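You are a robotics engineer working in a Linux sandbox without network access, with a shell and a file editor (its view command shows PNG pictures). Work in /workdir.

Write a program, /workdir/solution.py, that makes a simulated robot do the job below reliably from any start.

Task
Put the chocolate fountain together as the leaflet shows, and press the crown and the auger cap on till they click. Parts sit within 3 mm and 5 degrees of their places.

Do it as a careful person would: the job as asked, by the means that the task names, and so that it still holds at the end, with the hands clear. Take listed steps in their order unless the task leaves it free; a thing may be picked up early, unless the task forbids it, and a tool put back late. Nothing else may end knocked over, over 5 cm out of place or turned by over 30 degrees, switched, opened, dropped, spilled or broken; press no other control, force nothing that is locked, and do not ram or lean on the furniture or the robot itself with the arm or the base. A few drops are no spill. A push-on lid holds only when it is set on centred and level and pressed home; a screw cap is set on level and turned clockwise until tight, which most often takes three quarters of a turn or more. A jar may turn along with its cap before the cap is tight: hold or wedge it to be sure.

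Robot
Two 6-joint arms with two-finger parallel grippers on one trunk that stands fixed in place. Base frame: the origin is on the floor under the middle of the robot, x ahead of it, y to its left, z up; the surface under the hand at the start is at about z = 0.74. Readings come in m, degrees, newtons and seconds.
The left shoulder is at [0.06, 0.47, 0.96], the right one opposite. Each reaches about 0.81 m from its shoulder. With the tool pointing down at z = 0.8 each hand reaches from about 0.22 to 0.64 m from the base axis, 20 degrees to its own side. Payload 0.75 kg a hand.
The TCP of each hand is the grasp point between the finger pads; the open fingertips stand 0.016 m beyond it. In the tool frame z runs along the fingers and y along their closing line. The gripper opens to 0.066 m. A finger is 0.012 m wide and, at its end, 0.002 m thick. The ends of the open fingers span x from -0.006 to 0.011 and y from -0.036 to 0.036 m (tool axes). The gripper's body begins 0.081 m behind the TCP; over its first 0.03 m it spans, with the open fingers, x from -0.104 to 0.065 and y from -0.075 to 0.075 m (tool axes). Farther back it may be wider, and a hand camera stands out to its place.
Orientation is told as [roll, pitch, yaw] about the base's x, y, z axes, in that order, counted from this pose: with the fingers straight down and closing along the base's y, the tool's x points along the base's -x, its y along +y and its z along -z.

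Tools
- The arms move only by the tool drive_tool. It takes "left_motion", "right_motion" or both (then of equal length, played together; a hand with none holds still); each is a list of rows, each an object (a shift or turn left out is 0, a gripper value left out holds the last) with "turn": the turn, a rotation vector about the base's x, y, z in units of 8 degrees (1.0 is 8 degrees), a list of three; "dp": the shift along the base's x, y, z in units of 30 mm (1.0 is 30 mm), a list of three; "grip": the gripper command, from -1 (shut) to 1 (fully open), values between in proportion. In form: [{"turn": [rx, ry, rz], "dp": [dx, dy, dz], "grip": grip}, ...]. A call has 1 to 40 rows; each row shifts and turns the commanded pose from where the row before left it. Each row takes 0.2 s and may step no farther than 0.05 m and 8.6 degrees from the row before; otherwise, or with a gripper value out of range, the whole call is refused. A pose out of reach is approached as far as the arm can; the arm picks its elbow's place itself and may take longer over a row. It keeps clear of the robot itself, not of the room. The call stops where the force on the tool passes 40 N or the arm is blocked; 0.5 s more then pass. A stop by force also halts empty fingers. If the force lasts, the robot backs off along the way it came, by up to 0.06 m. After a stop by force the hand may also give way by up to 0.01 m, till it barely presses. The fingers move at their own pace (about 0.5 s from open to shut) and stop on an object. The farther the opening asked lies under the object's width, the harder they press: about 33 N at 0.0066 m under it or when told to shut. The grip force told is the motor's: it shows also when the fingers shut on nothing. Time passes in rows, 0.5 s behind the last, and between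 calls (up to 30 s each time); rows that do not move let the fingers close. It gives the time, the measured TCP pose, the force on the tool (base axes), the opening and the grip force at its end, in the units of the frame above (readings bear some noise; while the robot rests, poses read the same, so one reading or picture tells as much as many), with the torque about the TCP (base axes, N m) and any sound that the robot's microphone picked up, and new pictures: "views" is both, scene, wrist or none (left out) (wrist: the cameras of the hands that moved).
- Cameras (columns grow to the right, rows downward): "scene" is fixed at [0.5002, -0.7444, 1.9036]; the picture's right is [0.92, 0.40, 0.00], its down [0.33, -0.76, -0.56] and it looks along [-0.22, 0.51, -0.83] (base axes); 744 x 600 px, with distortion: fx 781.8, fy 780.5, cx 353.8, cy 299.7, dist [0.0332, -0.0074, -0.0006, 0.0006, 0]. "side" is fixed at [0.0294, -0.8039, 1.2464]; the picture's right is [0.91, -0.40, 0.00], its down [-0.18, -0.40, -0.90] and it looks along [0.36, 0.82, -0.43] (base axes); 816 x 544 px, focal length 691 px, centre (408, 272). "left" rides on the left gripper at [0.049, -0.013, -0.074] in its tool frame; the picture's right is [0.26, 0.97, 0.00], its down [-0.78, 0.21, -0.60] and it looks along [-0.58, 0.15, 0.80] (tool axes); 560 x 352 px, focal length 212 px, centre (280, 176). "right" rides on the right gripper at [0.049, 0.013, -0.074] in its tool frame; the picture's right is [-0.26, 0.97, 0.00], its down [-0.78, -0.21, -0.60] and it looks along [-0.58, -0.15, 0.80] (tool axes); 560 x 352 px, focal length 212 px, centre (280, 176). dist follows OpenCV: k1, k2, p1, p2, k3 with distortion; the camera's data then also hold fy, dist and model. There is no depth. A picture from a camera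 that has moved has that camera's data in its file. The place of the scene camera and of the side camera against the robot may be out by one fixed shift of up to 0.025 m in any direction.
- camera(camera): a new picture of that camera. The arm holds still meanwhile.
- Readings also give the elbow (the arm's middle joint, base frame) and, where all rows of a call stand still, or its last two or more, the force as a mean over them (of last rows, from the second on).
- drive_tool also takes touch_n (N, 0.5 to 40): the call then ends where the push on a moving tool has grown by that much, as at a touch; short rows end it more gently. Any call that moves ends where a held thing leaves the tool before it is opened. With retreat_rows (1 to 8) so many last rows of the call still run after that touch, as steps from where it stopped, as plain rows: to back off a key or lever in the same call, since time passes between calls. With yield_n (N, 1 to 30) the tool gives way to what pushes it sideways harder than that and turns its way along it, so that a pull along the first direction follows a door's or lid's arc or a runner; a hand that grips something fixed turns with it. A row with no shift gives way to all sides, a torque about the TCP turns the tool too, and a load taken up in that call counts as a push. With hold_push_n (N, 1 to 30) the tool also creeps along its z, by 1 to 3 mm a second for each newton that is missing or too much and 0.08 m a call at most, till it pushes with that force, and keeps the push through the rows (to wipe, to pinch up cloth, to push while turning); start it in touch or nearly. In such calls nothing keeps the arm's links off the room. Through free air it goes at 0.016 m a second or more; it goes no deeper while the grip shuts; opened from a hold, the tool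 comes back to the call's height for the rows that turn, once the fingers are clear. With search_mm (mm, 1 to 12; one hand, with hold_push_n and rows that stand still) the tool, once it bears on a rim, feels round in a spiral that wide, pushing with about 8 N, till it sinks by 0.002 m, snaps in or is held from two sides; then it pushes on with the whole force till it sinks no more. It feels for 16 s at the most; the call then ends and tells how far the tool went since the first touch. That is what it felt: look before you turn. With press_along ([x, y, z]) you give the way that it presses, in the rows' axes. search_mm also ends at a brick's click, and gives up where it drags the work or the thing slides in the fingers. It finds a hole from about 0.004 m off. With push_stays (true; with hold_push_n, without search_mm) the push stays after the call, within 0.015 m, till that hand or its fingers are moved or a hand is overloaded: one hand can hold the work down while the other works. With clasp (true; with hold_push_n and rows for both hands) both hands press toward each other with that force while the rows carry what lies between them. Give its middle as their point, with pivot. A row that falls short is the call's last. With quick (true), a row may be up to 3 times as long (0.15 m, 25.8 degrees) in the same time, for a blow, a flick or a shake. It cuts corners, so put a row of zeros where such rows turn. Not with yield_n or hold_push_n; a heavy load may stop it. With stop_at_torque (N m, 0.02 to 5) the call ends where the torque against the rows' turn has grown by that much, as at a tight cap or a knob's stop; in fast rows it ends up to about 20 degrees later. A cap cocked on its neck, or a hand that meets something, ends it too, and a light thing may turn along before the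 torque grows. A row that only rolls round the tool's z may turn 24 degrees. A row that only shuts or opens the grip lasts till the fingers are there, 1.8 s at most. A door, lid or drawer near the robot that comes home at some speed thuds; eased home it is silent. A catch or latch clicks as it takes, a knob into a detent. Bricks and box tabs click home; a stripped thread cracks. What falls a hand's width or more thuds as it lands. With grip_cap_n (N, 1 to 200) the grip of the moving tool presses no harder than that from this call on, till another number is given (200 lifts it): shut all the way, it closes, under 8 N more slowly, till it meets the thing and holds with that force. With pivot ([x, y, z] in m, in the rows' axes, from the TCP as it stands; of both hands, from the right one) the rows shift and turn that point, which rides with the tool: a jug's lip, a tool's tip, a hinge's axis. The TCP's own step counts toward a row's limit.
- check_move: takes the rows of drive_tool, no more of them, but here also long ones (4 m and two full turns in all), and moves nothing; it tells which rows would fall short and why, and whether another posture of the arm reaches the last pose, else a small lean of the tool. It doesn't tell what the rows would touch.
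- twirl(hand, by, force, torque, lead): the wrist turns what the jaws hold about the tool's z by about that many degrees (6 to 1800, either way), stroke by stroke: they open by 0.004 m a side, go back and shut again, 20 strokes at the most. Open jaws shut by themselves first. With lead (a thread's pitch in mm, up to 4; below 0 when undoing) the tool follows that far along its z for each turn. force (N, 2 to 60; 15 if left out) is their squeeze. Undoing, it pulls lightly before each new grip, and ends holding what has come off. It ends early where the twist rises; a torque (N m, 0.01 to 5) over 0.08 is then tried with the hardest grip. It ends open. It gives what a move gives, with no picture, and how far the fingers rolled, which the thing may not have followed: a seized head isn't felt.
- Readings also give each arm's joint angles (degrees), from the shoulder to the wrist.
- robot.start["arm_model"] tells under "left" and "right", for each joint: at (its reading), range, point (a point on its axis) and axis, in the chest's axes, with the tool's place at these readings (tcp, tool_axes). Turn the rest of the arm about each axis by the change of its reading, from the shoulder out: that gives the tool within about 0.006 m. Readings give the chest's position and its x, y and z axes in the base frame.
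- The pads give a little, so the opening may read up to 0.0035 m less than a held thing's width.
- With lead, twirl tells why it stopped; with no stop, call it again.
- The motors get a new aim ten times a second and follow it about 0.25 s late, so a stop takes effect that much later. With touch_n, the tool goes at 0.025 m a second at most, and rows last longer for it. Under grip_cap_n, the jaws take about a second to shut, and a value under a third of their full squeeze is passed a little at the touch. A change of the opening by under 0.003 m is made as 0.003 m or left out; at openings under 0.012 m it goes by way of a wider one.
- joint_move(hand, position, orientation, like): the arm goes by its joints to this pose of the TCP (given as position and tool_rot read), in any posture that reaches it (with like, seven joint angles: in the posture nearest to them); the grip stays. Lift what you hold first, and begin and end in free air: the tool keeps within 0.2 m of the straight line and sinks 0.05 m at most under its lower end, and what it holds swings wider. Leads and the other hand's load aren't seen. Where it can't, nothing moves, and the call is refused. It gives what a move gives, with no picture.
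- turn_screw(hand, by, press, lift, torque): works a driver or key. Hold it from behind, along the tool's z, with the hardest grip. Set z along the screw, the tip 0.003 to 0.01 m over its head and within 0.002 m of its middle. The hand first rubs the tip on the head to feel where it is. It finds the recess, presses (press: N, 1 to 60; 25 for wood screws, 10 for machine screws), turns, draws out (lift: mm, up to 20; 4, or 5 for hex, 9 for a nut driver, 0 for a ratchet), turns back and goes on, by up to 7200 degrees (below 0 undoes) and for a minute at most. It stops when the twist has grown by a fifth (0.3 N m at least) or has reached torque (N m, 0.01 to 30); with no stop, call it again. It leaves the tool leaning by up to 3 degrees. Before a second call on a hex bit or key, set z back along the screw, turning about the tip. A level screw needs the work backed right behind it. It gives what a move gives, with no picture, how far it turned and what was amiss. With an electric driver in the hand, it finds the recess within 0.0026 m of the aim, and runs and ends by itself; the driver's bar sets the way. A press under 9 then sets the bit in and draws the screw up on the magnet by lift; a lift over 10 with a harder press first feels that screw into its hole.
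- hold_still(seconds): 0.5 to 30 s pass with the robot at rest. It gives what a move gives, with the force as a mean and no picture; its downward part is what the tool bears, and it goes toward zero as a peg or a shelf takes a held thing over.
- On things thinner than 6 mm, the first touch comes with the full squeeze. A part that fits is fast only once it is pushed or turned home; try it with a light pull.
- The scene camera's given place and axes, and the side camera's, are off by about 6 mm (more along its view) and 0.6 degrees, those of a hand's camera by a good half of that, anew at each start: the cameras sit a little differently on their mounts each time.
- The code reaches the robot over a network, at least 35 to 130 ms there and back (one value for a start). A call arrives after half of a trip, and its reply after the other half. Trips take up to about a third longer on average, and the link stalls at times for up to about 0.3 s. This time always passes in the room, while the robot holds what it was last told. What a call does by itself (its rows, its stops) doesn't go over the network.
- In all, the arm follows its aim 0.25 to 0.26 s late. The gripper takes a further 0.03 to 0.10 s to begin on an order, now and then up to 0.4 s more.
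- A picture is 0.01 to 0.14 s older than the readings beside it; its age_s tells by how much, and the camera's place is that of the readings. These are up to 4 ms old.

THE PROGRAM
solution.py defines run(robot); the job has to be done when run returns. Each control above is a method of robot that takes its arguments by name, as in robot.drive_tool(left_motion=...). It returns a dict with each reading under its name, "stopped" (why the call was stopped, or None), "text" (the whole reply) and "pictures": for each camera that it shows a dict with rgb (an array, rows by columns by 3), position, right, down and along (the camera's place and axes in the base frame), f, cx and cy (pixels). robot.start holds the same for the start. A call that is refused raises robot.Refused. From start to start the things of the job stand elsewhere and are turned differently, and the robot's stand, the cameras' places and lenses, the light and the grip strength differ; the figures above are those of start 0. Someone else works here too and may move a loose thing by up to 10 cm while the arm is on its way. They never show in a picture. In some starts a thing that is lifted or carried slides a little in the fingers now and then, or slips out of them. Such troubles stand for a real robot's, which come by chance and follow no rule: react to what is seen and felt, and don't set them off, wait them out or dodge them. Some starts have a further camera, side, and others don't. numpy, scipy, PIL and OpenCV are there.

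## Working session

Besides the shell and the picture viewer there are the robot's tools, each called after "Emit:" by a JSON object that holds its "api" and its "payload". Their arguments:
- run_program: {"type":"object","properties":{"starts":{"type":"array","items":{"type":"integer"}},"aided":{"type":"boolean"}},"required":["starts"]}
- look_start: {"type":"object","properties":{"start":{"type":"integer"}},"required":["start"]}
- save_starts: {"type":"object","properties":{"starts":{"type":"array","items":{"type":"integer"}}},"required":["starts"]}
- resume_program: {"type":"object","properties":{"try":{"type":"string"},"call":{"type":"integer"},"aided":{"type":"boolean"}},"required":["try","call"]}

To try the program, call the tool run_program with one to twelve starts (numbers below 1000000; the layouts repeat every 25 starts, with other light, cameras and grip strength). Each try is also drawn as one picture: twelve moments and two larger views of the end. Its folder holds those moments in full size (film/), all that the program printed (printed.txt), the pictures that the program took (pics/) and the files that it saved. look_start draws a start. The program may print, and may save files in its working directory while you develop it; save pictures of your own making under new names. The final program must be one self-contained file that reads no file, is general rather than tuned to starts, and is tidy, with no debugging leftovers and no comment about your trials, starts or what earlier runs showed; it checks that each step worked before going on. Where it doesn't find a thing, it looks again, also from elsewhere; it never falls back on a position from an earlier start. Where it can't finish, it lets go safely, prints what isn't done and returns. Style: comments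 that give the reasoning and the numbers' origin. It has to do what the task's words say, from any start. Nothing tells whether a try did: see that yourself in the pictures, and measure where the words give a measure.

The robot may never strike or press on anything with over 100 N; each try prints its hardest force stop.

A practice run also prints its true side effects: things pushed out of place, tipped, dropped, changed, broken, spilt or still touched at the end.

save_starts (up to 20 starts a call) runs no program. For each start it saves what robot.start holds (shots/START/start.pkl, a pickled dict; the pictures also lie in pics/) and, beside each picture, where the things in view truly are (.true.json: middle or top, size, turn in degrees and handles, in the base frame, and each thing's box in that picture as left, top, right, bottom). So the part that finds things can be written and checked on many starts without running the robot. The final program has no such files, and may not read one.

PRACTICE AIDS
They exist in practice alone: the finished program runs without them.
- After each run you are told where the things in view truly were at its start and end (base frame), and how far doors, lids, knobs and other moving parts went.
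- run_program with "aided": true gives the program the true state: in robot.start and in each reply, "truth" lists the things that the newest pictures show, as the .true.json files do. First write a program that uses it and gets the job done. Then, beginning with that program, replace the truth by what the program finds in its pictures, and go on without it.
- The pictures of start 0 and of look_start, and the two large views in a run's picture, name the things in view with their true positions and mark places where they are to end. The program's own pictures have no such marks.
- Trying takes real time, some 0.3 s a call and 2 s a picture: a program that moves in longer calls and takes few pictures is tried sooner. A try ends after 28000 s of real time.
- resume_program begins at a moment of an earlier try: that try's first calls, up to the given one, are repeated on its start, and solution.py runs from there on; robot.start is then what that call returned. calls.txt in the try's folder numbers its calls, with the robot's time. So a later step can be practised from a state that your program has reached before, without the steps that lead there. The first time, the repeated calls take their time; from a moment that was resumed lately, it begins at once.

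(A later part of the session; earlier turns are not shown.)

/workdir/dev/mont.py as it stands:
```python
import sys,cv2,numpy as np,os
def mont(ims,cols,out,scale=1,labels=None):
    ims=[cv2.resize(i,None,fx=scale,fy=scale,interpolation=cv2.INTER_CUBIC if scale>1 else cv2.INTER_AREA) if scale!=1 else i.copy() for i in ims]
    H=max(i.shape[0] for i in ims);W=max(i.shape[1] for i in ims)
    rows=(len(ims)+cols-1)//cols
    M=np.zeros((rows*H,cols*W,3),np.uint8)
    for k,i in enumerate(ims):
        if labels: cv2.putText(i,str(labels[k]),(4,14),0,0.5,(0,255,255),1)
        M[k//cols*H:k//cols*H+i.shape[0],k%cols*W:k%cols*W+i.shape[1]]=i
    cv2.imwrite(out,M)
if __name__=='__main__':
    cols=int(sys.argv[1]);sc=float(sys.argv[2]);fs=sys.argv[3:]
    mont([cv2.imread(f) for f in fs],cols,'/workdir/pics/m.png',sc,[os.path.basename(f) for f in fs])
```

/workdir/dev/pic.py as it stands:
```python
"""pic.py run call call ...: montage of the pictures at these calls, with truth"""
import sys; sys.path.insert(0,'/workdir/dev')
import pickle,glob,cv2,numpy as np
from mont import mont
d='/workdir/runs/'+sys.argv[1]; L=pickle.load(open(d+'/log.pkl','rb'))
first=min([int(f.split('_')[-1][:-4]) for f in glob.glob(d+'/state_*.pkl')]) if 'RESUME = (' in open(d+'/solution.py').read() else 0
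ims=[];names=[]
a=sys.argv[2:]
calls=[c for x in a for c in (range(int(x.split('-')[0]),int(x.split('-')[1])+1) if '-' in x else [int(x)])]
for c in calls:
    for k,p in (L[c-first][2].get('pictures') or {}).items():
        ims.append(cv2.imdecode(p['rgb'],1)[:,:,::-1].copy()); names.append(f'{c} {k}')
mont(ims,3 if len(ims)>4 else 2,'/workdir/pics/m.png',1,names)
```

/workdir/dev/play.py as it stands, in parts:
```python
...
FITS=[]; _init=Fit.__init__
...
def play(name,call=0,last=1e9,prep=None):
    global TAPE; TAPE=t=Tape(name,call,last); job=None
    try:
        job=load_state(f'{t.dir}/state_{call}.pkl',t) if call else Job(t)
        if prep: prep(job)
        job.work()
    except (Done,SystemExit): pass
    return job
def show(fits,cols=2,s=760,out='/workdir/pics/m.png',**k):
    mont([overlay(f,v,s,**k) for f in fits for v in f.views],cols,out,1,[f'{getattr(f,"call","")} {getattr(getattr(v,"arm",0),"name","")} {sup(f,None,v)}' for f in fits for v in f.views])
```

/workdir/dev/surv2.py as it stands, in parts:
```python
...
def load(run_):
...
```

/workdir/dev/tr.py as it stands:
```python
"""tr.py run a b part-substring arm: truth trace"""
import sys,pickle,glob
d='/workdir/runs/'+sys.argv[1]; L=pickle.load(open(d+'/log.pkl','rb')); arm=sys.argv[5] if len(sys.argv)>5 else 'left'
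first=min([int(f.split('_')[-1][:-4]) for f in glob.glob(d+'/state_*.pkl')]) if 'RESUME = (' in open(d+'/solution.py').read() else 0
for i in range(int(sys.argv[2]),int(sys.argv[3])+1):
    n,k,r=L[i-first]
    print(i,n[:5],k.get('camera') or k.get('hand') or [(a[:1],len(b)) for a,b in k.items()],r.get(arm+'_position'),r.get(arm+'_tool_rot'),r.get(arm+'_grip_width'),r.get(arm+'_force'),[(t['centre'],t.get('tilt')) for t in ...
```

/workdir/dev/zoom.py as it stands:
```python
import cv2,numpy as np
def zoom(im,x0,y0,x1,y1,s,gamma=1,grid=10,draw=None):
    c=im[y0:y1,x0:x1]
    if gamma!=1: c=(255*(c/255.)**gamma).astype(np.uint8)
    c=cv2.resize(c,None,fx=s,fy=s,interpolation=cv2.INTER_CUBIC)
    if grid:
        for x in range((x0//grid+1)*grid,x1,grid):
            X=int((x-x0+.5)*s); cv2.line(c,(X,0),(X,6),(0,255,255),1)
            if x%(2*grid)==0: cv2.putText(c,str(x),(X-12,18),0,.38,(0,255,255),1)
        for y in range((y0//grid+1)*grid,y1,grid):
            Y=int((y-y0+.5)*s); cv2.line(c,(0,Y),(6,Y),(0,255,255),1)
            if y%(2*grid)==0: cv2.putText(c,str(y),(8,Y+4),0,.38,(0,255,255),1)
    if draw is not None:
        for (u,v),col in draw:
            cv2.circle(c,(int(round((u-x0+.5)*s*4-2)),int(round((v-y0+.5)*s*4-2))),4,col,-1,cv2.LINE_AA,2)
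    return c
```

```bash
cd /workdir; python dev/tr.py 026_start19 392 406 crown right; echo; python dev/tr.py 026_start23 452 469 cap right; echo; python dev/tr.py 026_start24 88 110 base,tower right; echo; python dev/tr.py 026_start21 38 47 bearing,cap left
```

```text
392 drive [('r', 3)] [0.4341, -0.3754, 0.7728] [3.1, -35.0, 8.6] 0.0488 [-4.1, -1.7, 2.6] [([0.437, -0.371, 0.751], 0)]  
393 drive [('r', 3)] [0.4321, -0.3751, 0.8019] [3.0, -34.5, 8.5] 0.0488 [4.0, 0.5, -5.8] [([0.435, -0.372, 0.78], 1)]  
394 joint right [0.4315, -0.3749, 0.8109] [3.1, -34.6, 8.6] 0.0488 [4.4, 0.6, -6.1] [([0.435, -0.372, 0.789], 1)]  
395 camer right None None None None [([0.435, -0.372, 0.789], 1)]  
396 joint right [0.4326, -0.3735, 0.8367] [3.4, -34.7, 8.5] 0.0488 [0.7, -0.2, -7.0] [([0.436, -0.371, 0.815], 1)]  
397 joint right [0.4326, -0.3748, 0.8606] [3.4, -34.7, 8.4] 0.0488 [-0.1, 0.0, -5.4] [([0.436, -0.372, 0.839], 1)]  
398 joint right [0.4322, -0.3751, 0.8837] [3.3, -34.7, 8.4] 0.0488 [-0.3, -1.1, -5.2] [([0.436, -0.372, 0.862], 1)]  
399 drive [('r', 28)] [0.3568, -0.0315, 1.0503] [3.4, -35.2, 50.5] 0.0485 [-0.7, 1.5, 2.0] [([0.359, -0.027, 1.022], 1)]  
400 drive [('l', 23)] [0.357, -0.0311, 1.0483] [3.4, -35.1, 50.5] 0.0485 [-0.2, -0.8, 2.2] [([0.359, -0.026, 1.02], 1)]  
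401 camer right None None None None [([0.359, -0.026, 1.02], 1)]  
402 camer left None None None None [([0.359, -0.026, 1.02], 1)]  
403 drive [('r', 6)] [0.3566, -0.0324, 1.0453] [4.0, -36.0, 49.8] 0.0 [1.1, 1.1, 1.1] [([0.362, -0.026, 0.98], 15)] stopped in row 6 (right hand): the held thing left the tool; the comma 
404 drive [('l', 1)] [0.3566, -0.0324, 1.0453] [4.0, -36.0, 49.8] 0.0 [0.9, 1.1, 1.3] [([0.362, -0.026, 0.98], 15)]  
405 joint left [0.3566, -0.0324, 1.0453] [4.0, -36.1, 49.8] 0.0 [0.2, 1.2, 2.0] [([0.362, -0.026, 0.98], 15)]  
406 drive [('r', 3)] [0.3571, -0.0324, 1.0454] [3.8, -36.2, 49.9] 0.0179 [0.6, 1.3, 1.1] [([0.362, -0.026, 0.98], 15)]  

452 camer right None None None None [([0.316, -0.151, 0.75], 0)]  
453 drive [('r', 10)] [0.2941, -0.1251, 0.7707] [-2.5, -38.0, 60.5] 0.0359 [-2.0, -3.5, 5.1] [([0.316, -0.151, 0.75], 0)]  
454 drive [('r', 3)] [0.294, -0.1244, 0.7708] [-2.4, -38.0, 60.4] 0.0161 [-2.0, -2.7, 3.1] [([0.308, -0.146, 0.75], 1)]  
455 drive [('r', 4)] [0.2941, -0.1276, 0.8103] [-2.8, -37.9, 60.7] 0.0161 [2.6, 4.8, -6.2] [([0.308, -0.149, 0.79], 1)]  
456 camer right None None None None [([0.308, -0.149, 0.79], 1)]  
457 joint right [0.2963, -0.1275, 0.832] [-3.3, -37.7, 60.9] 0.0161 [1.1, -0.2, -5.3] [([0.309, -0.149, 0.812], 2)]  
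458 joint right [0.2952, -0.1266, 0.8551] [-3.5, -37.7, 61.2] 0.0161 [-0.4, -0.2, -5.8] [([0.305, -0.145, 0.835], 2)]  
459 joint right [0.2966, -0.1277, 0.8788] [-3.5, -37.8, 60.5] 0.0161 [0.7, 0.0, -6.2] [([0.315, -0.153, 0.859], 3)]  
460 joint right [0.2968, -0.1277, 0.9027] [-3.8, -37.7, 61.0] 0.0161 [0.5, 0.7, -5.8] [([0.314, -0.153, 0.883], 2)]  
461 drive [('r', 19)] [0.4086, 0.0444, 1.0418] [-3.7, -36.3, 59.4] 0.0161 [8.2, 13.3, 2.7] [([0.413, 0.026, 1.024], 2)]  
462 drive [('l', 21)] [0.4085, 0.0434, 1.0417] [-4.0, -36.4, 59.6] 0.0161 [6.5, 9.7, 1.2] [([0.413, 0.025, 1.024], 1)]  
463 camer right None None None None [([0.413, 0.025, 1.024], 1)]  
464 camer left None None None None [([0.413, 0.025, 1.024], 1)]  
465 drive [('r', 6)] [0.4074, 0.0496, 1.0319] [-4.3, -36.3, 60.2] 0.0161 [0.8, 1.8, 5.3] [([0.412, 0.031, 1.014], 1)]  
466 drive [('r', 6)] [0.4089, 0.0483, 1.0321] [-5.1, -36.1, 60.6] 0.0 [2.8, 3.4, 1.3] [([0.271, -0.169, 0.743], 57)] stopped in row 6 (right hand): the held thing left the tool; the comma thud
467 drive [('l', 1)] [0.409, 0.0482, 1.0321] [-5.1, -36.1, 60.7] 0.0 [-1.4, -0.4, -0.6] [([0.009, -0.49, 0.019], 61)]  thud, thud
468 joint left [0.4089, 0.0482, 1.0321] [-5.1, -36.1, 60.7] 0.0 [0.2, -0.2, 0.3] [([-0.036, -0.51, 0.015], 90)]  
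469 drive [('r', 3)] [0.4091, 0.0486, 1.0324] [-5.2, -36.3, 60.7] 0.0179 [3.9, 5.9, 2.5] [([-0.036, -0.51, 0.015], 90)]  

88 camer right None None None None [([0.385, -0.05, 0.791], 0), ([0.244, 0.248, 0.824], 0)]  
89 drive [('l', 32)] [0.325, -0.1341, 0.9339] [0.1, -40.9, 51.6] 0.0659 [-0.2, -0.4, 1.1] [([0.385, -0.05, 0.791], 0), ([0.244, 0.248, 0.824], 0)]  
90 drive [('r', 24)] [0.2368, 0.2, 0.9417] [0.0, -59.4, 75.4] 0.054 [-0.2, 2.0, 2.7] [([0.385, -0.05, 0.791], 0), ([0.244, 0.248, 0.824], 0)]  
91 joint right [0.237, 0.2005, 0.9209] [0.0, -59.4, 75.3] 0.054 [0.8, 0.5, 2.8] [([0.385, -0.05, 0.791], 0), ([0.244, 0.248, 0.824], 0)]  
92 joint right [0.2366, 0.2009, 0.9003] [0.1, -59.4, 75.3] 0.054 [0.6, 1.1, 2.9] [([0.385, -0.05, 0.791], 0), ([0.244, 0.248, 0.824], 0)]  
93 joint right [0.2353, 0.201, 0.8795] [0.0, -59.4, 75.4] 0.054 [1.0, 1.4, 3.3] [([0.385, -0.05, 0.791], 0), ([0.244, 0.248, 0.824], 0)]  
94 camer right None None None None [([0.385, -0.05, 0.791], 0), ([0.244, 0.248, 0.824], 0)]  
95 joint right [0.2345, 0.1952, 0.8826] [0.1, -59.5, 75.2] 0.054 [4.3, 11.2, -3.2] [([0.385, -0.05, 0.791], 0), ([0.244, 0.248, 0.824], 0)]  
96 joint right [0.2382, 0.2038, 0.8733] [-0.1, -58.7, 75.4] 0.054 [-4.0, -8.5, 2.6] [([0.385, -0.05, 0.791], 0), ([0.244, 0.248, 0.824], 0)]  
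97 joint right [0.2408, 0.2144, 0.868] [0.2, -58.7, 75.2] 0.054 [-4.2, -10.7, 2.6] [([0.385, -0.05, 0.791], 0), ([0.244, 0.248, 0.824], 0)]  
98 joint right [0.2438, 0.2259, 0.8632] [0.1, -58.7, 75.4] 0.054 [-2.6, -11.3, 2.9] [([0.385, -0.05, 0.791], 0), ([0.244, 0.248, 0.824], 0)]  
99 joint right [0.2439, 0.2261, 0.8633] [0.1, -58.7, 75.4] 0.054 [-3.6, -11.1, 1.4] [([0.385, -0.05, 0.791], 0), ([0.244, 0.248, 0.824], 0)]  
100 joint right [0.2453, 0.2302, 0.861] [0.2, -58.7, 75.3] 0.054 [-3.2, -11.8, 2.5] [([0.385, -0.05, 0.791], 0), ([0.244, 0.248, 0.824], 0)]  
101 drive [('r', 3)] [0.2479, 0.2389, 0.8555] [0.2, -58.6, 75.2] 0.054 [-3.8, -11.5, 2.5] [([0.385, -0.05, 0.791], 0), ([0.244, 0.248, 0.824], 0)]  
102 drive [('r', 3)] [0.2484, 0.2394, 0.8557] [0.3, -58.9, 74.7] 0.035 [-4.0, -9.2, 1.4] [([0.385, -0.05, 0.791], 0), ([0.246, 0.248, 0.824], 1)]  
103 drive [('r', 4)] [0.249, 0.2386, 0.8943] [0.1, -59.2, 74.9] 0.035 [0.9, 8.0, -6.2] [([0.385, -0.05, 0.791], 0), ([0.246, 0.248, 0.863], 1)]  
104 camer right None None None None [([0.385, -0.05, 0.791], 0), ([0.246, 0.248, 0.863], 1)]  
105 drive [('r', 29)] [0.2432, 0.214, 0.9862] [-0.2, -53.9, 75.2] 0.035 [-1.5, -4.4, -3.1] [([0.385, -0.05, 0.791], 0), ([0.241, 0.221, 0.954], 5)] stopped in row 10 (right hand): the force on the tool passed its limit 
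106 drive [('l', 1)] [0.2431, 0.2146, 0.9879] [-0.2, -53.9, 75.2] 0.035 [-2.6, -7.1, -3.3] [([0.385, -0.05, 0.791], 0), ([0.241, 0.221, 0.955], 5)]  
107 joint left [0.2432, 0.2147, 0.9881] [-0.2, -54.0, 75.2] 0.035 [-2.9, -8.3, -3.6] [([0.385, -0.05, 0.791], 0), ([0.241, 0.221, 0.956], 5)]  
108 drive [('r', 14)] [0.2427, 0.2175, 1.1105] [0.1, -56.1, 75.1] 0.035 [-0.4, -6.9, -2.3] [([0.385, -0.05, 0.791], 0), ([0.241, 0.226, 1.079], 3)]  
109 drive [('l', 1)] [0.2425, 0.2175, 1.1105] [0.1, -56.1, 75.1] 0.035 [-1.8, -6.7, -3.0] [([0.385, -0.05, 0.791], 0), ([0.241, 0.226, 1.079], 3)]  
110 joint left [0.2425, 0.2176, 1.1107] [0.1, -56.1, 75.1] 0.035 [-1.8, -6.3, -2.9] [([0.385, -0.05, 0.791], 0), ([0.241, 0.226, 1.079], 3)]  

38 drive [('r', 4)] [0.273, 0.4124, 1.0741] [0.0, -0.6, -15.3] 0.0659 [1.0, -0.5, -1.2] [([0.366, 0.023, 0.744], 0), ([0.366, 0.066, 0.75], 0)]  
39 drive [('l', 38)] [0.3647, 0.0505, 0.7948] [-0.8, -28.4, -70.1] 0.0449 [1.6, -1.3, 3.0] [([0.366, 0.023, 0.744], 0), ([0.366, 0.066, 0.75], 0)]  
40 camer left None None None None [([0.366, 0.023, 0.744], 0), ([0.366, 0.066, 0.75], 0)]  
41 drive [('l', 9)] [0.3706, 0.023, 0.7569] [-0.5, -29.0, -71.5] 0.0451 [-9.0, 12.0, 11.6] [([0.366, 0.023, 0.744], 0), ([0.366, 0.066, 0.75], 0)]  
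42 drive [('l', 6)] [0.374, 0.0247, 0.757] [-1.8, -29.1, -69.3] 0.0445 [-12.0, 16.3, 16.6] [([0.366, 0.023, 0.744], 0), ([0.366, 0.066, 0.75], 0)]  
43 drive [('l', 6)] [0.373, 0.0247, 0.7569] [-0.6, -28.8, -71.6] 0.0454 [-12.0, 18.8, 18.3] [([0.366, 0.023, 0.744], 0), ([0.366, 0.066, 0.75], 0)]  
44 drive [('l', 6)] [0.3724, 0.0261, 0.7567] [-0.7, -28.7, -71.6] 0.0456 [-14.8, 23.0, 23.5] [([0.366, 0.023, 0.744], 0), ([0.366, 0.066, 0.75], 0)]  
45 drive [('l', 6)] [0.3709, 0.0263, 0.7568] [-0.9, -28.7, -71.7] 0.0451 [-2.4, 2.1, 3.9] [([0.366, 0.023, 0.744], 0), ([0.366, 0.066, 0.75], 0)] stopped in row 6 (left hand): the force on the tool passed its limit a 
46 drive [('r', 1)] [0.371, 0.0262, 0.7569] [-0.9, -28.7, -71.7] 0.0449 [-0.4, -0.5, 0.5] [([0.366, 0.023, 0.744], 0), ([0.366, 0.066, 0.75], 0)]  
47 joint right [0.371, 0.0262, 0.7569] [-0.9, -28.7, -71.7] 0.0449 [-0.1, -1.0, 1.1] [([0.366, 0.023, 0.744], 0), ([0.366, 0.066, 0.75], 0)]  
```

View /workdir/runs/026_start24/film.png

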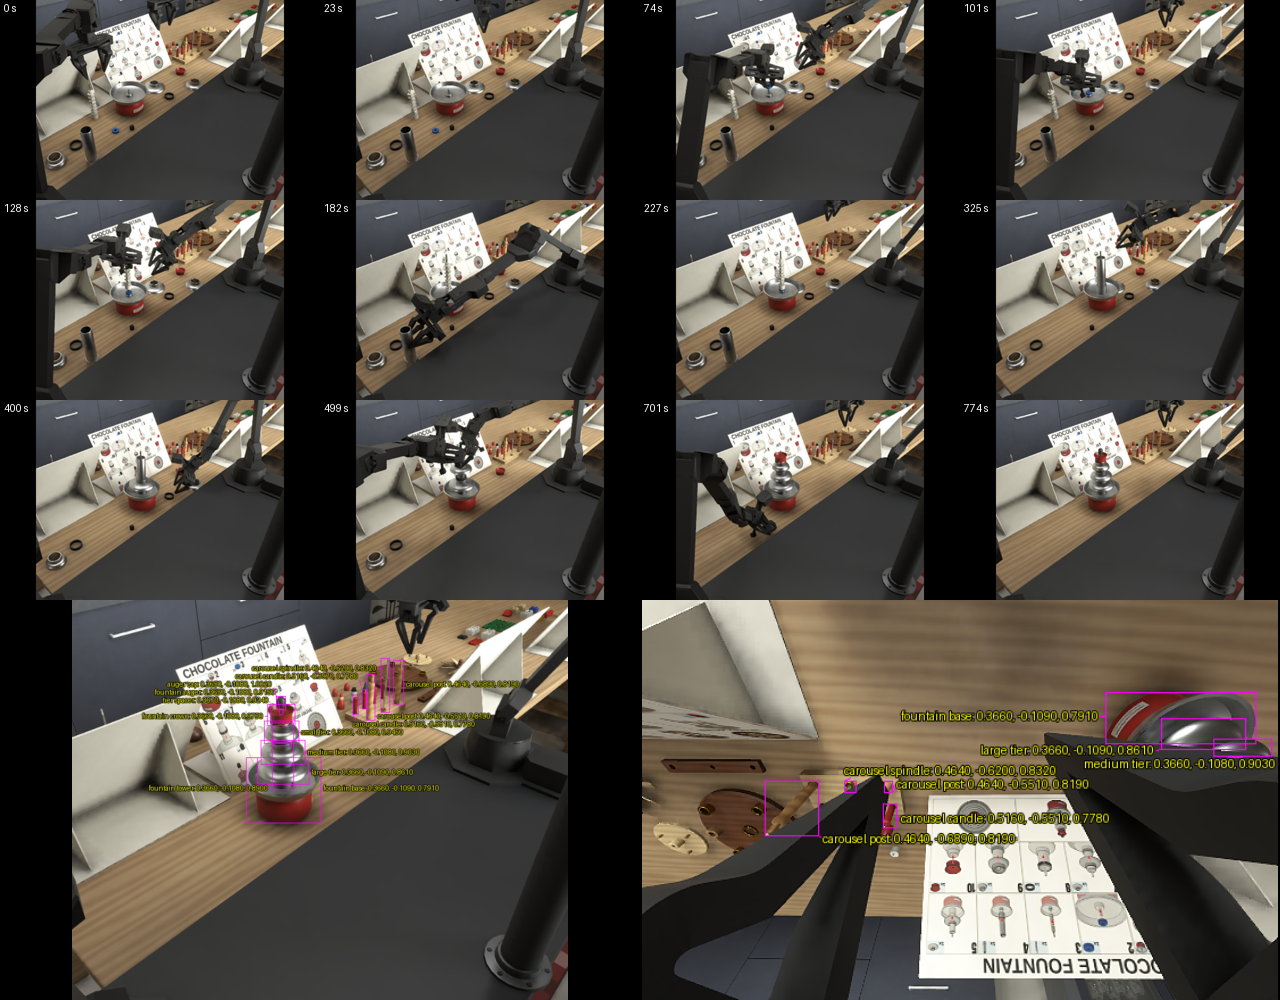

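```bash
cd /workdir; python dev/tr.py 026_start24 110 135 base right | cut -c1-170; python - <<'E'
import pickle
L=pickle.load(open('/workdir/runs/026_start24/log.pkl','rb'))
for i in (103,105,108,111,112,113,114,115,116,117,118,119,120,121,122):
    print(i,L[i][0],L[i][2].get('right_joint angles'),L[i][2].get('right_elbow'),L[i][2]['text'][:150].replace('\n',' '))
E
```

```text
110 joint left [0.2425, 0.2176, 1.1107] [0.1, -56.1, 75.1] 0.035 [-1.8, -6.3, -2.9] [([0.385, -0.05, 0.791], 0)]  
111 drive [('r', 3)] [0.2378, 0.2052, 1.1479] [0.0, -57.7, 75.8] 0.035 [0.2, 2.5, -4.3] [([0.385, -0.05, 0.791], 0)]  
112 joint right [0.2299, 0.1705, 1.1337] [0.6, -55.0, 74.8] 0.035 [4.0, 17.6, 3.4] [([0.385, -0.05, 0.791], 0)]  
113 joint right [0.2084, 0.0859, 1.1242] [1.3, -55.9, 73.7] 0.035 [3.1, 10.7, 0.8] [([0.385, -0.05, 0.791], 0)]  
114 drive [('r', 26)] [0.2443, 0.2404, 0.8813] [1.7, -58.3, 73.9] 0.0349 [-1.0, 2.2, 1.8] [([0.385, -0.05, 0.791], 0)]  
115 camer right None None None None [([0.385, -0.05, 0.791], 0)]  
116 drive [('r', 8)] [0.2464, 0.2415, 0.8585] [0.9, -59.2, 74.1] 0.0349 [0.7, 0.1, 0.9] [([0.385, -0.05, 0.791], 0)]  
117 drive [('r', 3)] [0.2464, 0.2415, 0.8559] [1.0, -59.2, 74.1] 0.0349 [1.4, -0.6, 2.5] [([0.385, -0.05, 0.791], 0)]  
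118 drive [('r', 3)] [0.2459, 0.2419, 0.8565] [1.6, -59.6, 73.5] 0.0539 [-0.3, 1.4, 3.4] [([0.385, -0.05, 0.791], 0)]  
119 joint right [0.244, 0.2326, 0.8624] [1.5, -59.3, 73.5] 0.0539 [3.8, 15.0, -3.7] [([0.385, -0.05, 0.791], 0)]  
120 joint right [0.241, 0.223, 0.8663] [0.1, -59.3, 75.3] 0.0539 [2.8, 14.7, -5.2] [([0.385, -0.05, 0.791], 0)]  
121 joint right [0.2381, 0.2137, 0.8727] [0.0, -59.4, 75.4] 0.0539 [4.0, 13.5, -4.0] [([0.385, -0.05, 0.791], 0)]  
122 joint right [0.2353, 0.2042, 0.8783] [-0.1, -59.5, 75.6] 0.0539 [3.3, 11.8, -3.6] [([0.385, -0.05, 0.791], 0)]  
123 drive [('l', 2)] [0.2352, 0.2039, 0.878] [-0.1, -59.5, 75.7] 0.0539 [4.3, 11.9, -4.4] [([0.385, -0.05, 0.791], 0)]  
124 drive [('l', 1)] [0.2352, 0.2038, 0.8781] [-0.1, -59.5, 75.7] 0.0539 [3.7, 11.8, -4.2] [([0.385, -0.05, 0.791], 0)]  
125 camer left None None None None [([0.385, -0.05, 0.791], 0)]  
126 drive [('l', 8)] [0.2352, 0.2037, 0.8787] [-0.1, -59.5, 75.6] 0.0539 [2.8, 10.9, -3.8] [([0.385, -0.05, 0.791], 0)]  
127 camer left None None None None [([0.385, -0.05, 0.791], 0)]  
128 drive [('l', 7)] [0.2352, 0.2038, 0.8791] [-0.1, -59.5, 75.6] 0.0539 [2.2, 10.0, -3.8] [([0.385, -0.05, 0.791], 0)]  
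129 camer left None None None None [([0.385, -0.05, 0.791], 0)]  
130 drive [('l', 5)] [0.2352, 0.2037, 0.8795] [0.0, -59.6, 75.5] 0.0539 [2.4, 8.9, -4.2] [([0.385, -0.05, 0.791], 0)]  
131 camer left None None None None [([0.385, -0.05, 0.791], 0)]  
132 drive [('l', 7)] [0.235, 0.2035, 0.88] [0.0, -59.6, 75.5] 0.0539 [1.0, 8.4, -3.3] [([0.385, -0.05, 0.791], 0)]  
133 camer left None None None None [([0.385, -0.05, 0.791], 0)]  
134 drive [('l', 7)] [0.2351, 0.2035, 0.8805] [0.0, -59.6, 75.5] 0.0539 [2.0, 7.3, -3.1] [([0.385, -0.05, 0.791], 0)]  
135 camer left None None None None [([0.385, -0.05, 0.791], 0)]  
103 drive_tool [75.1, 53.6, 0.0, 54.5, -0.4, 12.7, 0.4] [0.1311, -0.2031, 1.0899] time_s: 161.9 left_position: [0.2717, 0.4149, 1.068] left_tool_rot: [0.2, 0.3, -16.7] left_force: [1.7, -0.8, 0.1] left_ft_torque: [0.04, -0.07, -0.03
105 drive_tool [75.1, 43.2, 0.0, 53.2, -0.2, 29.7, 0.1] [0.1239, -0.2301, 1.1379] time_s: 164.6 left_position: [0.2716, 0.4148, 1.068] left_tool_rot: [0.2, 0.3, -16.7] left_force: [-0.7, 0.0, 0.1] left_ft_torque: [0.07, 0.1, 0.01] l
108 drive_tool [75.1, 50.8, 0.0, 15.9, 0.1, 57.3, -0.1] [0.1297, -0.2089, 1.1031] time_s: 168.8 left_position: [0.2739, 0.4142, 1.0751] left_tool_rot: [-0.2, 0.1, -16.7] left_force: [-2.9, 0.6, -2.7] left_ft_torque: [0.03, -0.18, 0.
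111 drive_tool [75.1, 49.1, 0.0, 12.4, 0.7, 60.9, -0.8] [0.1281, -0.213, 1.112] time_s: 171.4 left_position: [0.2739, 0.4143, 1.0753] left_tool_rot: [-0.2, 0.1, -16.7] left_force: [1.2, -0.8, -1.1] left_ft_torque: [0.06, -0.22, 0.
112 joint_move [75.0, 31.0, 0.0, 47.2, 0.6, 46.9, -0.4] [0.1129, -0.272, 1.1868] time_s: 172.8 left_position: [0.2738, 0.4143, 1.0754] left_tool_rot: [-0.2, 0.1, -16.7] left_force: [1.2, 0.4, -2.1] left_ft_torque: [0.02, -0.17, 0.0
113 joint_move [75.0, 9.9, 0.0, 81.8, 0.5, 32.5, 0.2] [0.0891, -0.363, 1.2451] time_s: 174.2 left_position: [0.2738, 0.4143, 1.0754] left_tool_rot: [-0.2, 0.1, -16.7] left_force: [0.8, 0.3, -0.6] left_ft_torque: [0.03, -0.14, 0.0
114 drive_tool [75.3, 55.1, 0.0, 53.7, 1.9, 13.0, -1.1] [0.131, -0.1989, 1.083] time_s: 180.1 left_position: [0.2736, 0.4143, 1.0756] left_tool_rot: [-0.2, 0.1, -16.7] left_force: [0.8, -0.8, -1.0] left_ft_torque: [0.02, -0.13, -0
115 camera None None taken
116 drive_tool [75.3, 57.5, 0.0, 54.1, -0.7, 9.3, 1.2] [0.1321, -0.194, 1.071] time_s: 182.4 left_position: [0.2736, 0.4144, 1.0756] left_tool_rot: [-0.2, 0.1, -16.7] left_force: [0.9, -1.4, -0.4] left_ft_torque: [0.04, -0.12, 0.
117 drive_tool [75.3, 57.7, 0.0, 54.2, -0.7, 8.9, 1.3] [0.132, -0.194, 1.0702] time_s: 183.6 left_position: [0.2735, 0.4144, 1.0756] left_tool_rot: [-0.2, 0.1, -16.7] left_force: [0.7, 0.1, 0.2] left_ft_torque: [0.0, -0.11, 0.02]
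118 drive_tool [75.3, 57.7, 0.0, 54.2, 0.2, 8.5, 0.7] [0.132, -0.194, 1.0702] time_s: 184.9 left_position: [0.2735, 0.4144, 1.0756] left_tool_rot: [-0.2, 0.1, -16.7] left_force: [0.6, -0.2, -0.2] left_mean force: [0.76, -0.48, -
119 joint_move [75.3, 54.8, 0.0, 58.7, -0.1, 7.2, 1.0] [0.131, -0.2001, 1.084] time_s: 185.8 left_position: [0.2735, 0.4145, 1.0756] left_tool_rot: [-0.2, 0.1, -16.7] left_force: [0.8, -0.4, -0.2] left_ft_torque: [0.0, -0.1, 0.0]
120 joint_move [75.3, 52.2, 0.0, 63.3, 0.7, 5.3, -0.7] [0.1289, -0.205, 1.0968] time_s: 186.6 left_position: [0.2735, 0.4145, 1.0757] left_tool_rot: [-0.2, 0.1, -16.7] left_force: [0.2, 0.0, 0.4] left_ft_torque: [0.06, -0.12, 0.02
121 joint_move [75.4, 49.6, 0.0, 67.2, 1.0, 3.8, -1.0] [0.1269, -0.2119, 1.1091] time_s: 187.4 left_position: [0.2735, 0.4145, 1.0757] left_tool_rot: [-0.2, 0.1, -16.7] left_force: [0.6, -0.3, -0.5] left_ft_torque: [0.02, -0.1, -0.
122 joint_move [75.4, 47.0, 0.0, 71.1, 1.8, 2.4, -1.9] [0.125, -0.2179, 1.121] time_s: 188.3 left_position: [0.2734, 0.4145, 1.0757] left_tool_rot: [-0.2, 0.1, -16.7] left_force: [0.5, -0.6, -1.2] left_ft_torque: [0.02, -0.06, 0.
```

```bash
cd /workdir; python dev/pic.py 026_start21 40 84 128 173; python dev/tr.py 026_start21 171 180 bearing,cap left
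```

```text
171 drive [('r', 4)] [0.2684, 0.4148, 1.0747] [-1.1, 1.4, -16.1] 0.0659 [1.5, 1.2, -0.1] [([0.36, 0.017, 0.744], 0), ([0.366, 0.066, 0.75], 0)]  
172 drive [('l', 38)] [0.3584, 0.0455, 0.7884] [-1.4, -28.1, -70.4] 0.0449 [1.8, -1.8, 2.9] [([0.36, 0.017, 0.744], 0), ([0.366, 0.066, 0.75], 0)]  
173 camer left None None None None [([0.36, 0.017, 0.744], 0), ([0.366, 0.066, 0.75], 0)]  
174 drive [('l', 9)] [0.3663, 0.0182, 0.7567] [-1.6, -29.1, -70.8] 0.0447 [-6.7, 9.4, 8.3] [([0.36, 0.017, 0.744], 0), ([0.366, 0.066, 0.75], 0)]  
175 drive [('l', 6)] [0.3657, 0.0195, 0.7568] [-0.6, -29.0, -72.2] 0.0454 [-10.2, 15.4, 14.9] [([0.36, 0.017, 0.744], 0), ([0.366, 0.066, 0.75], 0)]  
176 drive [('l', 6)] [0.3666, 0.0192, 0.7567] [-1.6, -28.8, -70.3] 0.0445 [-11.8, 19.5, 17.2] [([0.36, 0.017, 0.744], 0), ([0.366, 0.066, 0.75], 0)]  
177 drive [('l', 6)] [0.367, 0.0196, 0.7567] [-1.6, -28.7, -70.5] 0.0443 [-14.5, 20.7, 19.6] [([0.36, 0.017, 0.744], 0), ([0.366, 0.066, 0.75], 0)]  
178 drive [('l', 6)] [0.3676, 0.0186, 0.7568] [-1.6, -28.7, -70.5] 0.0443 [-13.9, 20.8, 20.0] [([0.36, 0.017, 0.744], 0), ([0.366, 0.066, 0.75], 0)]  
179 drive [('l', 3)] [0.3745, 0.0191, 0.7567] [-0.7, -29.3, -71.1] 0.0239 [-3.6, 9.9, 12.4] [([0.369, 0.02, 0.744], 0), ([0.366, 0.066, 0.75], 0)]  
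180 drive [('l', 4)] [0.3623, 0.0175, 0.7923] [-0.9, -28.6, -72.4] 0.0239 [5.1, -6.9, -5.6] [([0.357, 0.019, 0.78], 1), ([0.366, 0.066, 0.75], 0)]  
```

View /workdir/pics/m.png

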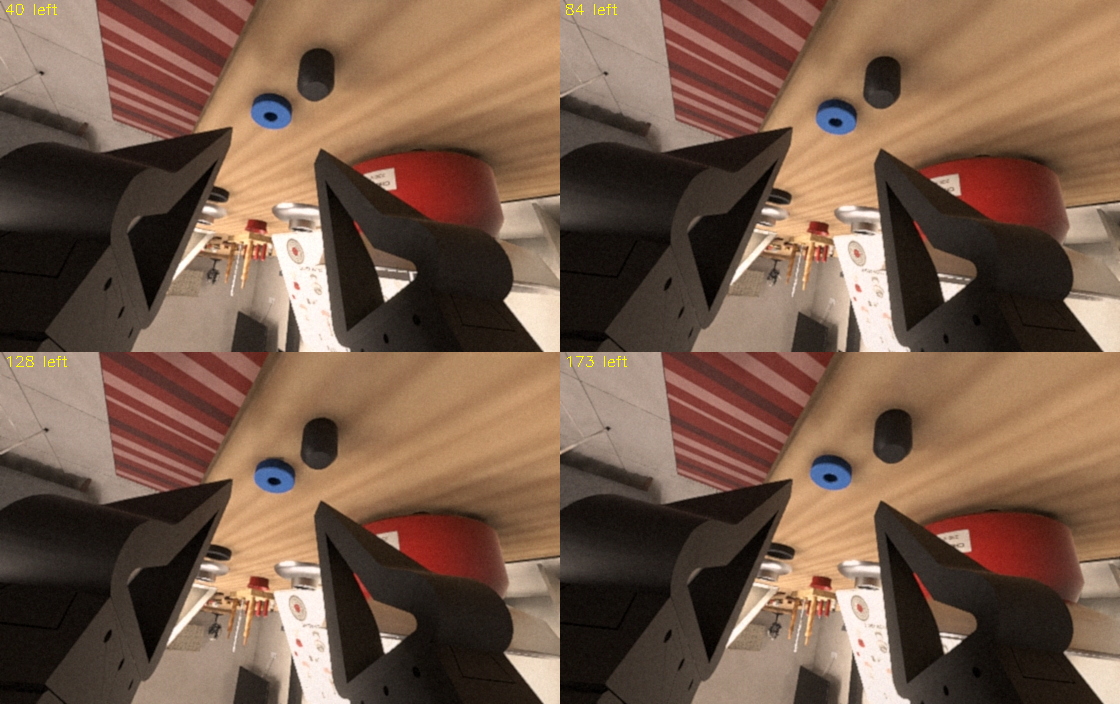

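```bash
cd /workdir; python - <<'E'
import pickle,numpy as np
np.set_printoptions(suppress=True,precision=3,linewidth=200)
L=pickle.load(open('/workdir/runs/026_start24/log.pkl','rb'))
rows=L[105][1]['right_motion']; p=np.array(L[103][2]['right_position'])
for r in rows[:16]:
    p=p+np.array(r.get('dp',[0,0,0]))*.03; print(p,np.array(r.get('turn',[0,0,0]))*8, np.linalg.norm(p[:2]-[.06,-.47]))
print(L[105][2]['text'])
for d,c in (('19',403),('23',466)):
    L=pickle.load(open(f'/workdir/runs/026_start{d}/log.pkl','rb'))
    print(d,[(i,L[i][2].get('time_s')) for i in range(c-14,c+1)])
    print(L[c][1]); print(L[c][2]['text'])
E
```

```text
[0.249 0.238 0.919] [ 0.024 -0.006 -0.   ] 0.7322574864834578
[0.248 0.236 0.942] [-0.004  0.001  0.   ] 0.7309204052030257
[0.248 0.235 0.966] [-0.003  0.001 -0.   ] 0.7295668973733717
[0.248 0.234 0.989] [-0.002  0.001 -0.   ] 0.7281923818683513
[0.247 0.232 1.012] [-0.001  0.     0.   ] 0.7267895033416228
[0.248 0.235 1.006] [-2.163  0.576  0.   ] 0.7294220838600944
[0.248 0.235 1.006] [0. 0. 0.] 0.7294220838600944
[0.241 0.21  1.039] [ 1.845 -0.492 -0.   ] 0.7033050902938218
[0.236 0.188 1.047] [-0.102  0.027  0.   ] 0.6811797780252379
[0.23  0.167 1.056] [-0.102  0.027  0.   ] 0.659087472817099
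[0.224 0.146 1.064] [-0.102  0.027  0.   ] 0.63703006445897
[0.219 0.124 1.073] [-0.102  0.027  0.   ] 0.6150087308170538
[0.213 0.103 1.082] [-0.102  0.027  0.   ] 0.5930242097519549
[0.207 0.081 1.089] [-0.539  0.144 -0.   ] 0.5703282768834115
[0.201 0.06  1.098] [-0.103  0.027  0.   ] 0.5484156129454966
[0.198 0.038 1.107] [-0.103  0.028 -0.272] 0.5265407287248102
time_s: 164.6
left_position: [0.2716, 0.4148, 1.068]
left_tool_rot: [0.2, 0.3, -16.7]
left_force: [-0.7, 0.0, 0.1]
left_ft_torque: [0.07, 0.1, 0.01]
left_grip_width: 0.0657
left_grasp_force: 0.1
left_joint angles: [14.7, -26.3, 0.0, 114.0, -0.2, 92.8, -2.1]
left_elbow: [-0.017, 0.4901, 1.2551]
right_position: [0.2432, 0.214, 0.9862]
right_tool_rot: [-0.2, -53.9, 75.2]
right_force: [-1.5, -4.4, -3.1]
right_ft_torque: [0.1, -0.1, -0.01]
right_grip_width: 0.035
right_grasp_force: 32.9
right_joint angles: [75.1, 43.2, 0.0, 53.2, -0.2, 29.7, 0.1]
right_elbow: [0.1239, -0.2301, 1.1379]
right joints allow a turn about the tool's z of: [170.0, -170.0]
chest position: [0.0, -0.0, 0.9599]
chest axes: [[1.0, 0.0, 0.0], [0.0, 1.0, 0.0], [0.0, 0.0, 1.0]]
stops so far: 1, the hardest at 40 N
stopped in row 10 (right hand): the force on the tool passed its limit at 40 N (the readings are from after the stop); the commanded pose is now the measured one
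19 [(389, 571.5), (390, None), (391, 574.0), (392, 575.4), (393, 576.6), (394, 577.5), (395, None), (396, 578.6), (397, 579.5), (398, 580.4), (399, 586.6), (400, 591.9), (401, None), (402, None), (403, 594.5)]
{'right_motion': [{'dp': [-0.07731891988618975, -0.14553139119753886, 0.7135195384982159], 'turn': [0.293345168086672, -0.3222932178715697, -0.002505339389402862]}, {'dp': [0.0, 0.0, 0.0], 'turn': [0.0, 0.0, 0.0]}, {'dp': [0.00413797728830064, -0.002372657808648315, -0.02945896259916777], 'turn': [0.041420088365308035, 0.054666637156236965, -0.02554663338852049]}, {'dp': [0.07763554520618388, 0.08935912391026118, -0.6173605036171], 'turn': [-0.18315610553250422, 0.15490744475687995, -0.014747854208233867]}, {'dp': [0.017414751359888053, 0.0005601489161654224, -0.08547942839017461], 'turn': [-0.0040105722998562306, 0.03283141239651216, -0.015352330277172537]}, {'dp': [0.013832985435141554, 0.00013346357636880488, -0.0683630107221278], 'turn': [-0.003179739535888722, 0.026255590793256872, -0.012445135253490388]}]}
time_s: 594.5
left_position: [0.3057, 0.0582, 1.0563]
left_tool_rot: [-2.6, -51.6, -55.7]
left_force: [-0.6, 1.6, -1.3]
left_ft_torque: [-0.12, 0.01, 0.02]
left_grip_width: 0.0642
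left_grasp_force: 0.0
left_joint angles: [59.3, -4.7, 0.0, 110.9, -0.5, 22.2, 2.7]
left_elbow: [0.0778, 0.4399, 1.2639]
right_position: [0.3566, -0.0324, 1.0453]
right_tool_rot: [4.0, -36.0, 49.8]
right_force: [1.1, 1.1, 1.1]
right_ft_torque: [-0.18, 0.07, 0.03]
right_grip_width: 0.0
right_grasp_force: 26.0
right_joint angles: [55.7, 10.4, 0.0, 86.8, 0.7, 46.6, 4.2]
right_elbow: [0.124, -0.377, 1.2439]
right joints allow a turn about the tool's z of: [170.0, -180.0]
chest position: [0.0001, -0.0001, 0.9599]
chest axes: [[1.0, 0.0, 0.0], [0.0, 1.0, 0.0], [0.0, 0.0, 1.0]]
stopped in row 6 (right hand): the held thing left the tool; the commanded pose is now the measured one
23 [(452, None), (453, 644.3), (454, 645.6), (455, 647.0), (456, None), (457, 647.9), (458, 648.8), (459, 649.6), (460, 650.5), (461, 654.8), (462, 659.6), (463, None), (464, None), (465, 661.8), (466, 663.9)]
{'right_motion': [{'dp': [-0.03742183095083822, -0.15789128505232092, 1.3794087614667827], 'turn': [0.21245895525638453, -0.41233683233925933, 0.01712628424545675]}, {'dp': [0.0, 0.0, 0.0], 'turn': [0.0, 0.0, 0.0]}, {'dp': [-0.022417723914821185, -0.006830570545598528, -0.2199591746386472], 'turn': [0.014630530505869824, 0.11654356063628124, -0.007475499819635952]}, {'dp': [0.09134912965342672, 0.11108585763633522, -0.91232487054691], 'turn': [-0.24102344437235623, 0.18540713357464375, -0.009374745668759784]}, {'dp': [0.020697671068266775, 0.0013760082283130934, -0.0979737148536127], 'turn': [-0.0048020564422200105, 0.03282377174909033, -0.010092595782441564]}, {'dp': [0.016432185615074722, 0.0007517043794933824, -0.07837333111926359], 'turn': [-0.003792141723401719, 0.026274335682786643, -0.008237997279261854]}]}
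time_s: 663.9
left_position: [0.3438, 0.1307, 1.0901]
left_tool_rot: [-3.4, -48.1, -47.0]
left_force: [-0.2, 0.3, -1.0]
left_ft_torque: [-0.1, -0.16, 0.02]
left_grip_width: 0.0658
left_grasp_force: 0.1
left_joint angles: [49.3, -11.9, 0.0, 110.1, 3.0, 33.7, -1.0]
left_elbow: [0.0579, 0.473, 1.2659]
right_position: [0.4089, 0.0483, 1.0321]
right_tool_rot: [-5.1, -36.1, 60.6]
right_force: [2.8, 3.4, 1.3]
right_ft_torque: [0.01, 0.1, 0.04]
right_grip_width: 0.0
right_grasp_force: 25.7
right_joint angles: [57.0, 31.3, 0.0, 57.3, -3.5, 55.2, -1.0]
right_elbow: [0.173, -0.2969, 1.186]
right joints allow a turn about the tool's z of: [170.0, -170.0]
chest position: [0.0002, 0.0002, 0.96]
chest axes: [[1.0, 0.0, 0.0], [0.0, 1.0, 0.0], [0.0, 0.0, 1.0]]
heard: thud
stopped in row 6 (right hand): the held thing left the tool; the commanded pose is now the measured one
```

```bash
cd /workdir; cat dev/jumps.py; cat > dev/slips.py <<'E'
import sys,glob,pickle,re,numpy as np
for d in sorted(x for a in sys.argv[1:] for x in glob.glob(f'/workdir/runs/{a}*')):
    try: L=pickle.load(open(d+'/log.pkl','rb'))
    except Exception: continue
    t0=None;picks=0;last={}
    for i,(n,k,r) in enumerate(L):
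        for arm in ('left','right'):
            w,f=r.get(arm+'_grip_width'),r.get(arm+'_grasp_force')
            if w is None: continue
            holding=f>10 and w>0.008
            if holding and not last.get(arm): t0=(r['time_s'],i,r[arm+'_position']); picks+=1
            if last.get(arm) and not holding and f>10:
                T0={ (t['name'],j):t for j,t in enumerate(L[i-1][2].get('truth',[]))}
                mv=[(t['name'],T0[t['name'],j]['centre'],t['centre'],t.get('tilt')) for j,t in enumerate(r.get('truth',[])) if (t['name'],j) in T0 and np.linalg.norm(np.subtract(t['centre'],T0[t['name'],j]['centre']))>.002]
                print(d.split('/')[-1],'call',i,'pick#',picks,'t',r['time_s'],'since grip %.1f s'%(r['time_s']-t0[0]),r[arm+'_position'],mv,r.get('heard'))
            last[arm]=holding
E
python dev/slips.py 01 02
```

```text
import sys,pickle,glob,numpy as np
for d in sorted(x for a in sys.argv[1:] for x in glob.glob(f'/workdir/runs/{a}*')):
    L=pickle.load(open(d+'/log.pkl','rb')); last={}; rd={}
    for i,(n,k,r) in enumerate(L):
        prev=dict(rd); rd.update(r)
        for t in r.get('truth',[]):
            if 'spacer' in t['name']: 
                key=min([q for q in last if q.startswith('tier spacer')],key=lambda q:np.linalg.norm(last[q][0]-t['centre']),default=None)
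                if key is None or (len([q for q in last if q.startswith('tier spacer')])<2 and np.linalg.norm(last[key][0]-t['centre'])>.02): key='tier spacer%d'%i+str(t['centre'])
            else: key=t['name']
            if key.startswith('carousel') or key.startswith('leaflet') or 'pepper' in key or 'mill' in key: continue
            c=np.array(t['centre'])
            if key in last and np.linalg.norm(c-last[key][0])>.012 and abs(c[2]-last[key][0][2])<.003 and c[2]<.84:
                print(d[-11:],key,'calls',last[key][1],i,n,last[key][0],'->',c,'L',prev.get('left_position'),rd['left_position'],'R',prev.get('right_position'),rd['right_position'])
            last[key]=(c,i)
022_start2 call 195 pick# 4 t 284.3 since grip 3.1 s [0.4063, -0.1874, 0.8428] [('large tier', [0.407, -0.183, 0.794], [0.413, -0.185, 0.755], 0)] None
022_start2 call 251 pick# 5 t 354.6 since grip 2.2 s [0.4092, -0.1902, 0.8161] [('large tier', [0.413, -0.186, 0.755], [0.415, -0.187, 0.755], 0)] None
024_start14 call 224 pick# 6 t 339.0 since grip 1.8 s [0.308, -0.2391, 0.818] [] None
026_start19 call 403 pick# 10 t 594.5 since grip 19.1 s [0.3566, -0.0324, 1.0453] [('fountain crown', [0.359, -0.026, 1.02], [0.362, -0.026, 0.98], 15)] None
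026_start23 call 466 pick# 10 t 663.9 since grip 18.3 s [0.4089, 0.0483, 1.0321] [('auger cap', [0.412, 0.031, 1.014], [0.271, -0.169, 0.743], 57)] thud
```

```bash
cd /workdir; grep -n "see \|locate" runs/026_start30/notes.txt | head -12 | cut -c1-330; cat > dev/t9.py <<'E'
exec(open('/workdir/dev/play.py').read())
j=play('026_start30',85,107)
F=[f for f in FITS if isinstance(f,Calibration)]
show(F[-1:],2,760,box=(0,0,560,352))
E
python dev/t9.py
```

```text
2:  locate True 14 views 0.65/7604 base [370.9, -144.2, 740.6] [('med', 0.7), ('lar', 0.7), ('bea', 0.68), ('cap', 0.67), ('sma', 0.66), ('spa', 0.65), ('cro', 0.64), ('spa', 0.56), ('tow', 0.55), ('aug', 0.55)] offsets [[-0.5, 0.2, -0.2, 0.8, 1.5, 0.8], [-0.2, -0.1, -0.1, 0.6, 2.6, -3.3]]
17:  see  [2.2, -0.1, 109.2] [-0.7, -0.4] true [0.0, 3.0, 111.0] tilt 1 0.79/94 0.24/34 | fountain 0.72/313 0.17/448 inn [1.0, 0.6, 0.0] [3.1, -3.2, -0.7]
20:  see  [1.2, 2.1, 108.5] [0.3, 0.1] true [0.0, 4.0, 109.0] tilt 0 0.79/98 0.36/32 | fountain 0.71/311 0.65/455 inn [-0.1, -0.1, 1.1] [-1.5, 1.2, 0.3]
28:  see  [-0.3, 0.4, 77.6] [-0.7, 0.5] true [0.0, 1.0, 78.0] tilt 0 0.64/75 0.69/49 | fountain 0.67/351 0.71/438 inn [-0.2, 0.2, -0.2] [-0.2, 0.2, -0.1]
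41:  locate True 14 views 0.67/7091 base [372.6, -145.0, 740.5] [('sma', 0.73), ('lar', 0.69), ('cap', 0.67), ('tow', 0.67), ('med', 0.67), ('spa', 0.63), ('cro', 0.62), ('spa', 0.6), ('aug', 0.52)] offsets [[-0.5, 0.3, -0.2, 1.0, 1.5, 1.0], [-0.5, -0.1, -0.1, 0.6, 2.6, -3.5]]
48:  see  [2.1, -1.5, 103.8] [0.2, 0.6] true [2.0, 1.0, 105.0] tilt 1 0.64/263 0.13/269 | fountain 0.73/92 0.15/448 inn [0.1, 0.3, 1.1] [1.1, -1.6, -0.8]
51:  see  [0.9, 0.8, 109.1] [-0.3, 0.1] true [0.0, 2.0, 109.0] tilt 1 0.61/263 0.53/264 | fountain 0.77/84 0.71/476 inn [-0.1, -0.1, 0.3] [-0.5, 0.4, -0.0]
57:  see  [-0.5, 0.3, 84.7] [0.3, -0.5] true [0.0, 0.0, 86.0] tilt 0 0.60/238 0.49/285 | fountain 0.80/127 0.72/439 inn [-0.2, 0.3, -0.5] [-0.1, 0.1, -0.0]
64:  see  [2.6, -2.0, 273.3] [-0.5, -0.1] true [1.0, -1.0, 273.0] tilt 1 0.62/149 0.56/149 | fountain 0.00/0 0.66/360 inn [0.3, -0.3, 0.7] [-1.3, 2.5, 0.8]
68:  see  [-0.8, 0.5, 225.7] [1.1, -0.5] true [0.0, 1.0, 225.0] tilt 1 0.57/147 0.64/193 | fountain 0.00/0 0.65/324 inn [0.0, 0.1, -0.1] [-0.0, 0.2, 0.2]
86:  see  [-0.5, -0.5, 66.5] [-0.0, -0.5] true [0.0, 0.0, 66.0] tilt 0 0.61/144 0.67/147 | fountain 0.64/151 0.78/144 inn [0.3, 0.4, -0.1] [-0.1, 0.0, -0.2]
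93:  see  [-2.3, -0.0, 273.8] [0.1, -1.0] true [-1.0, -2.0, 273.0] tilt 1 0.58/309 0.67/128 | fountain 0.00/0 0.75/227 inn [0.2, -0.0, 0.1] [-0.1, 0.1, 0.2]
Step 2: the fountain is not where it was.
```

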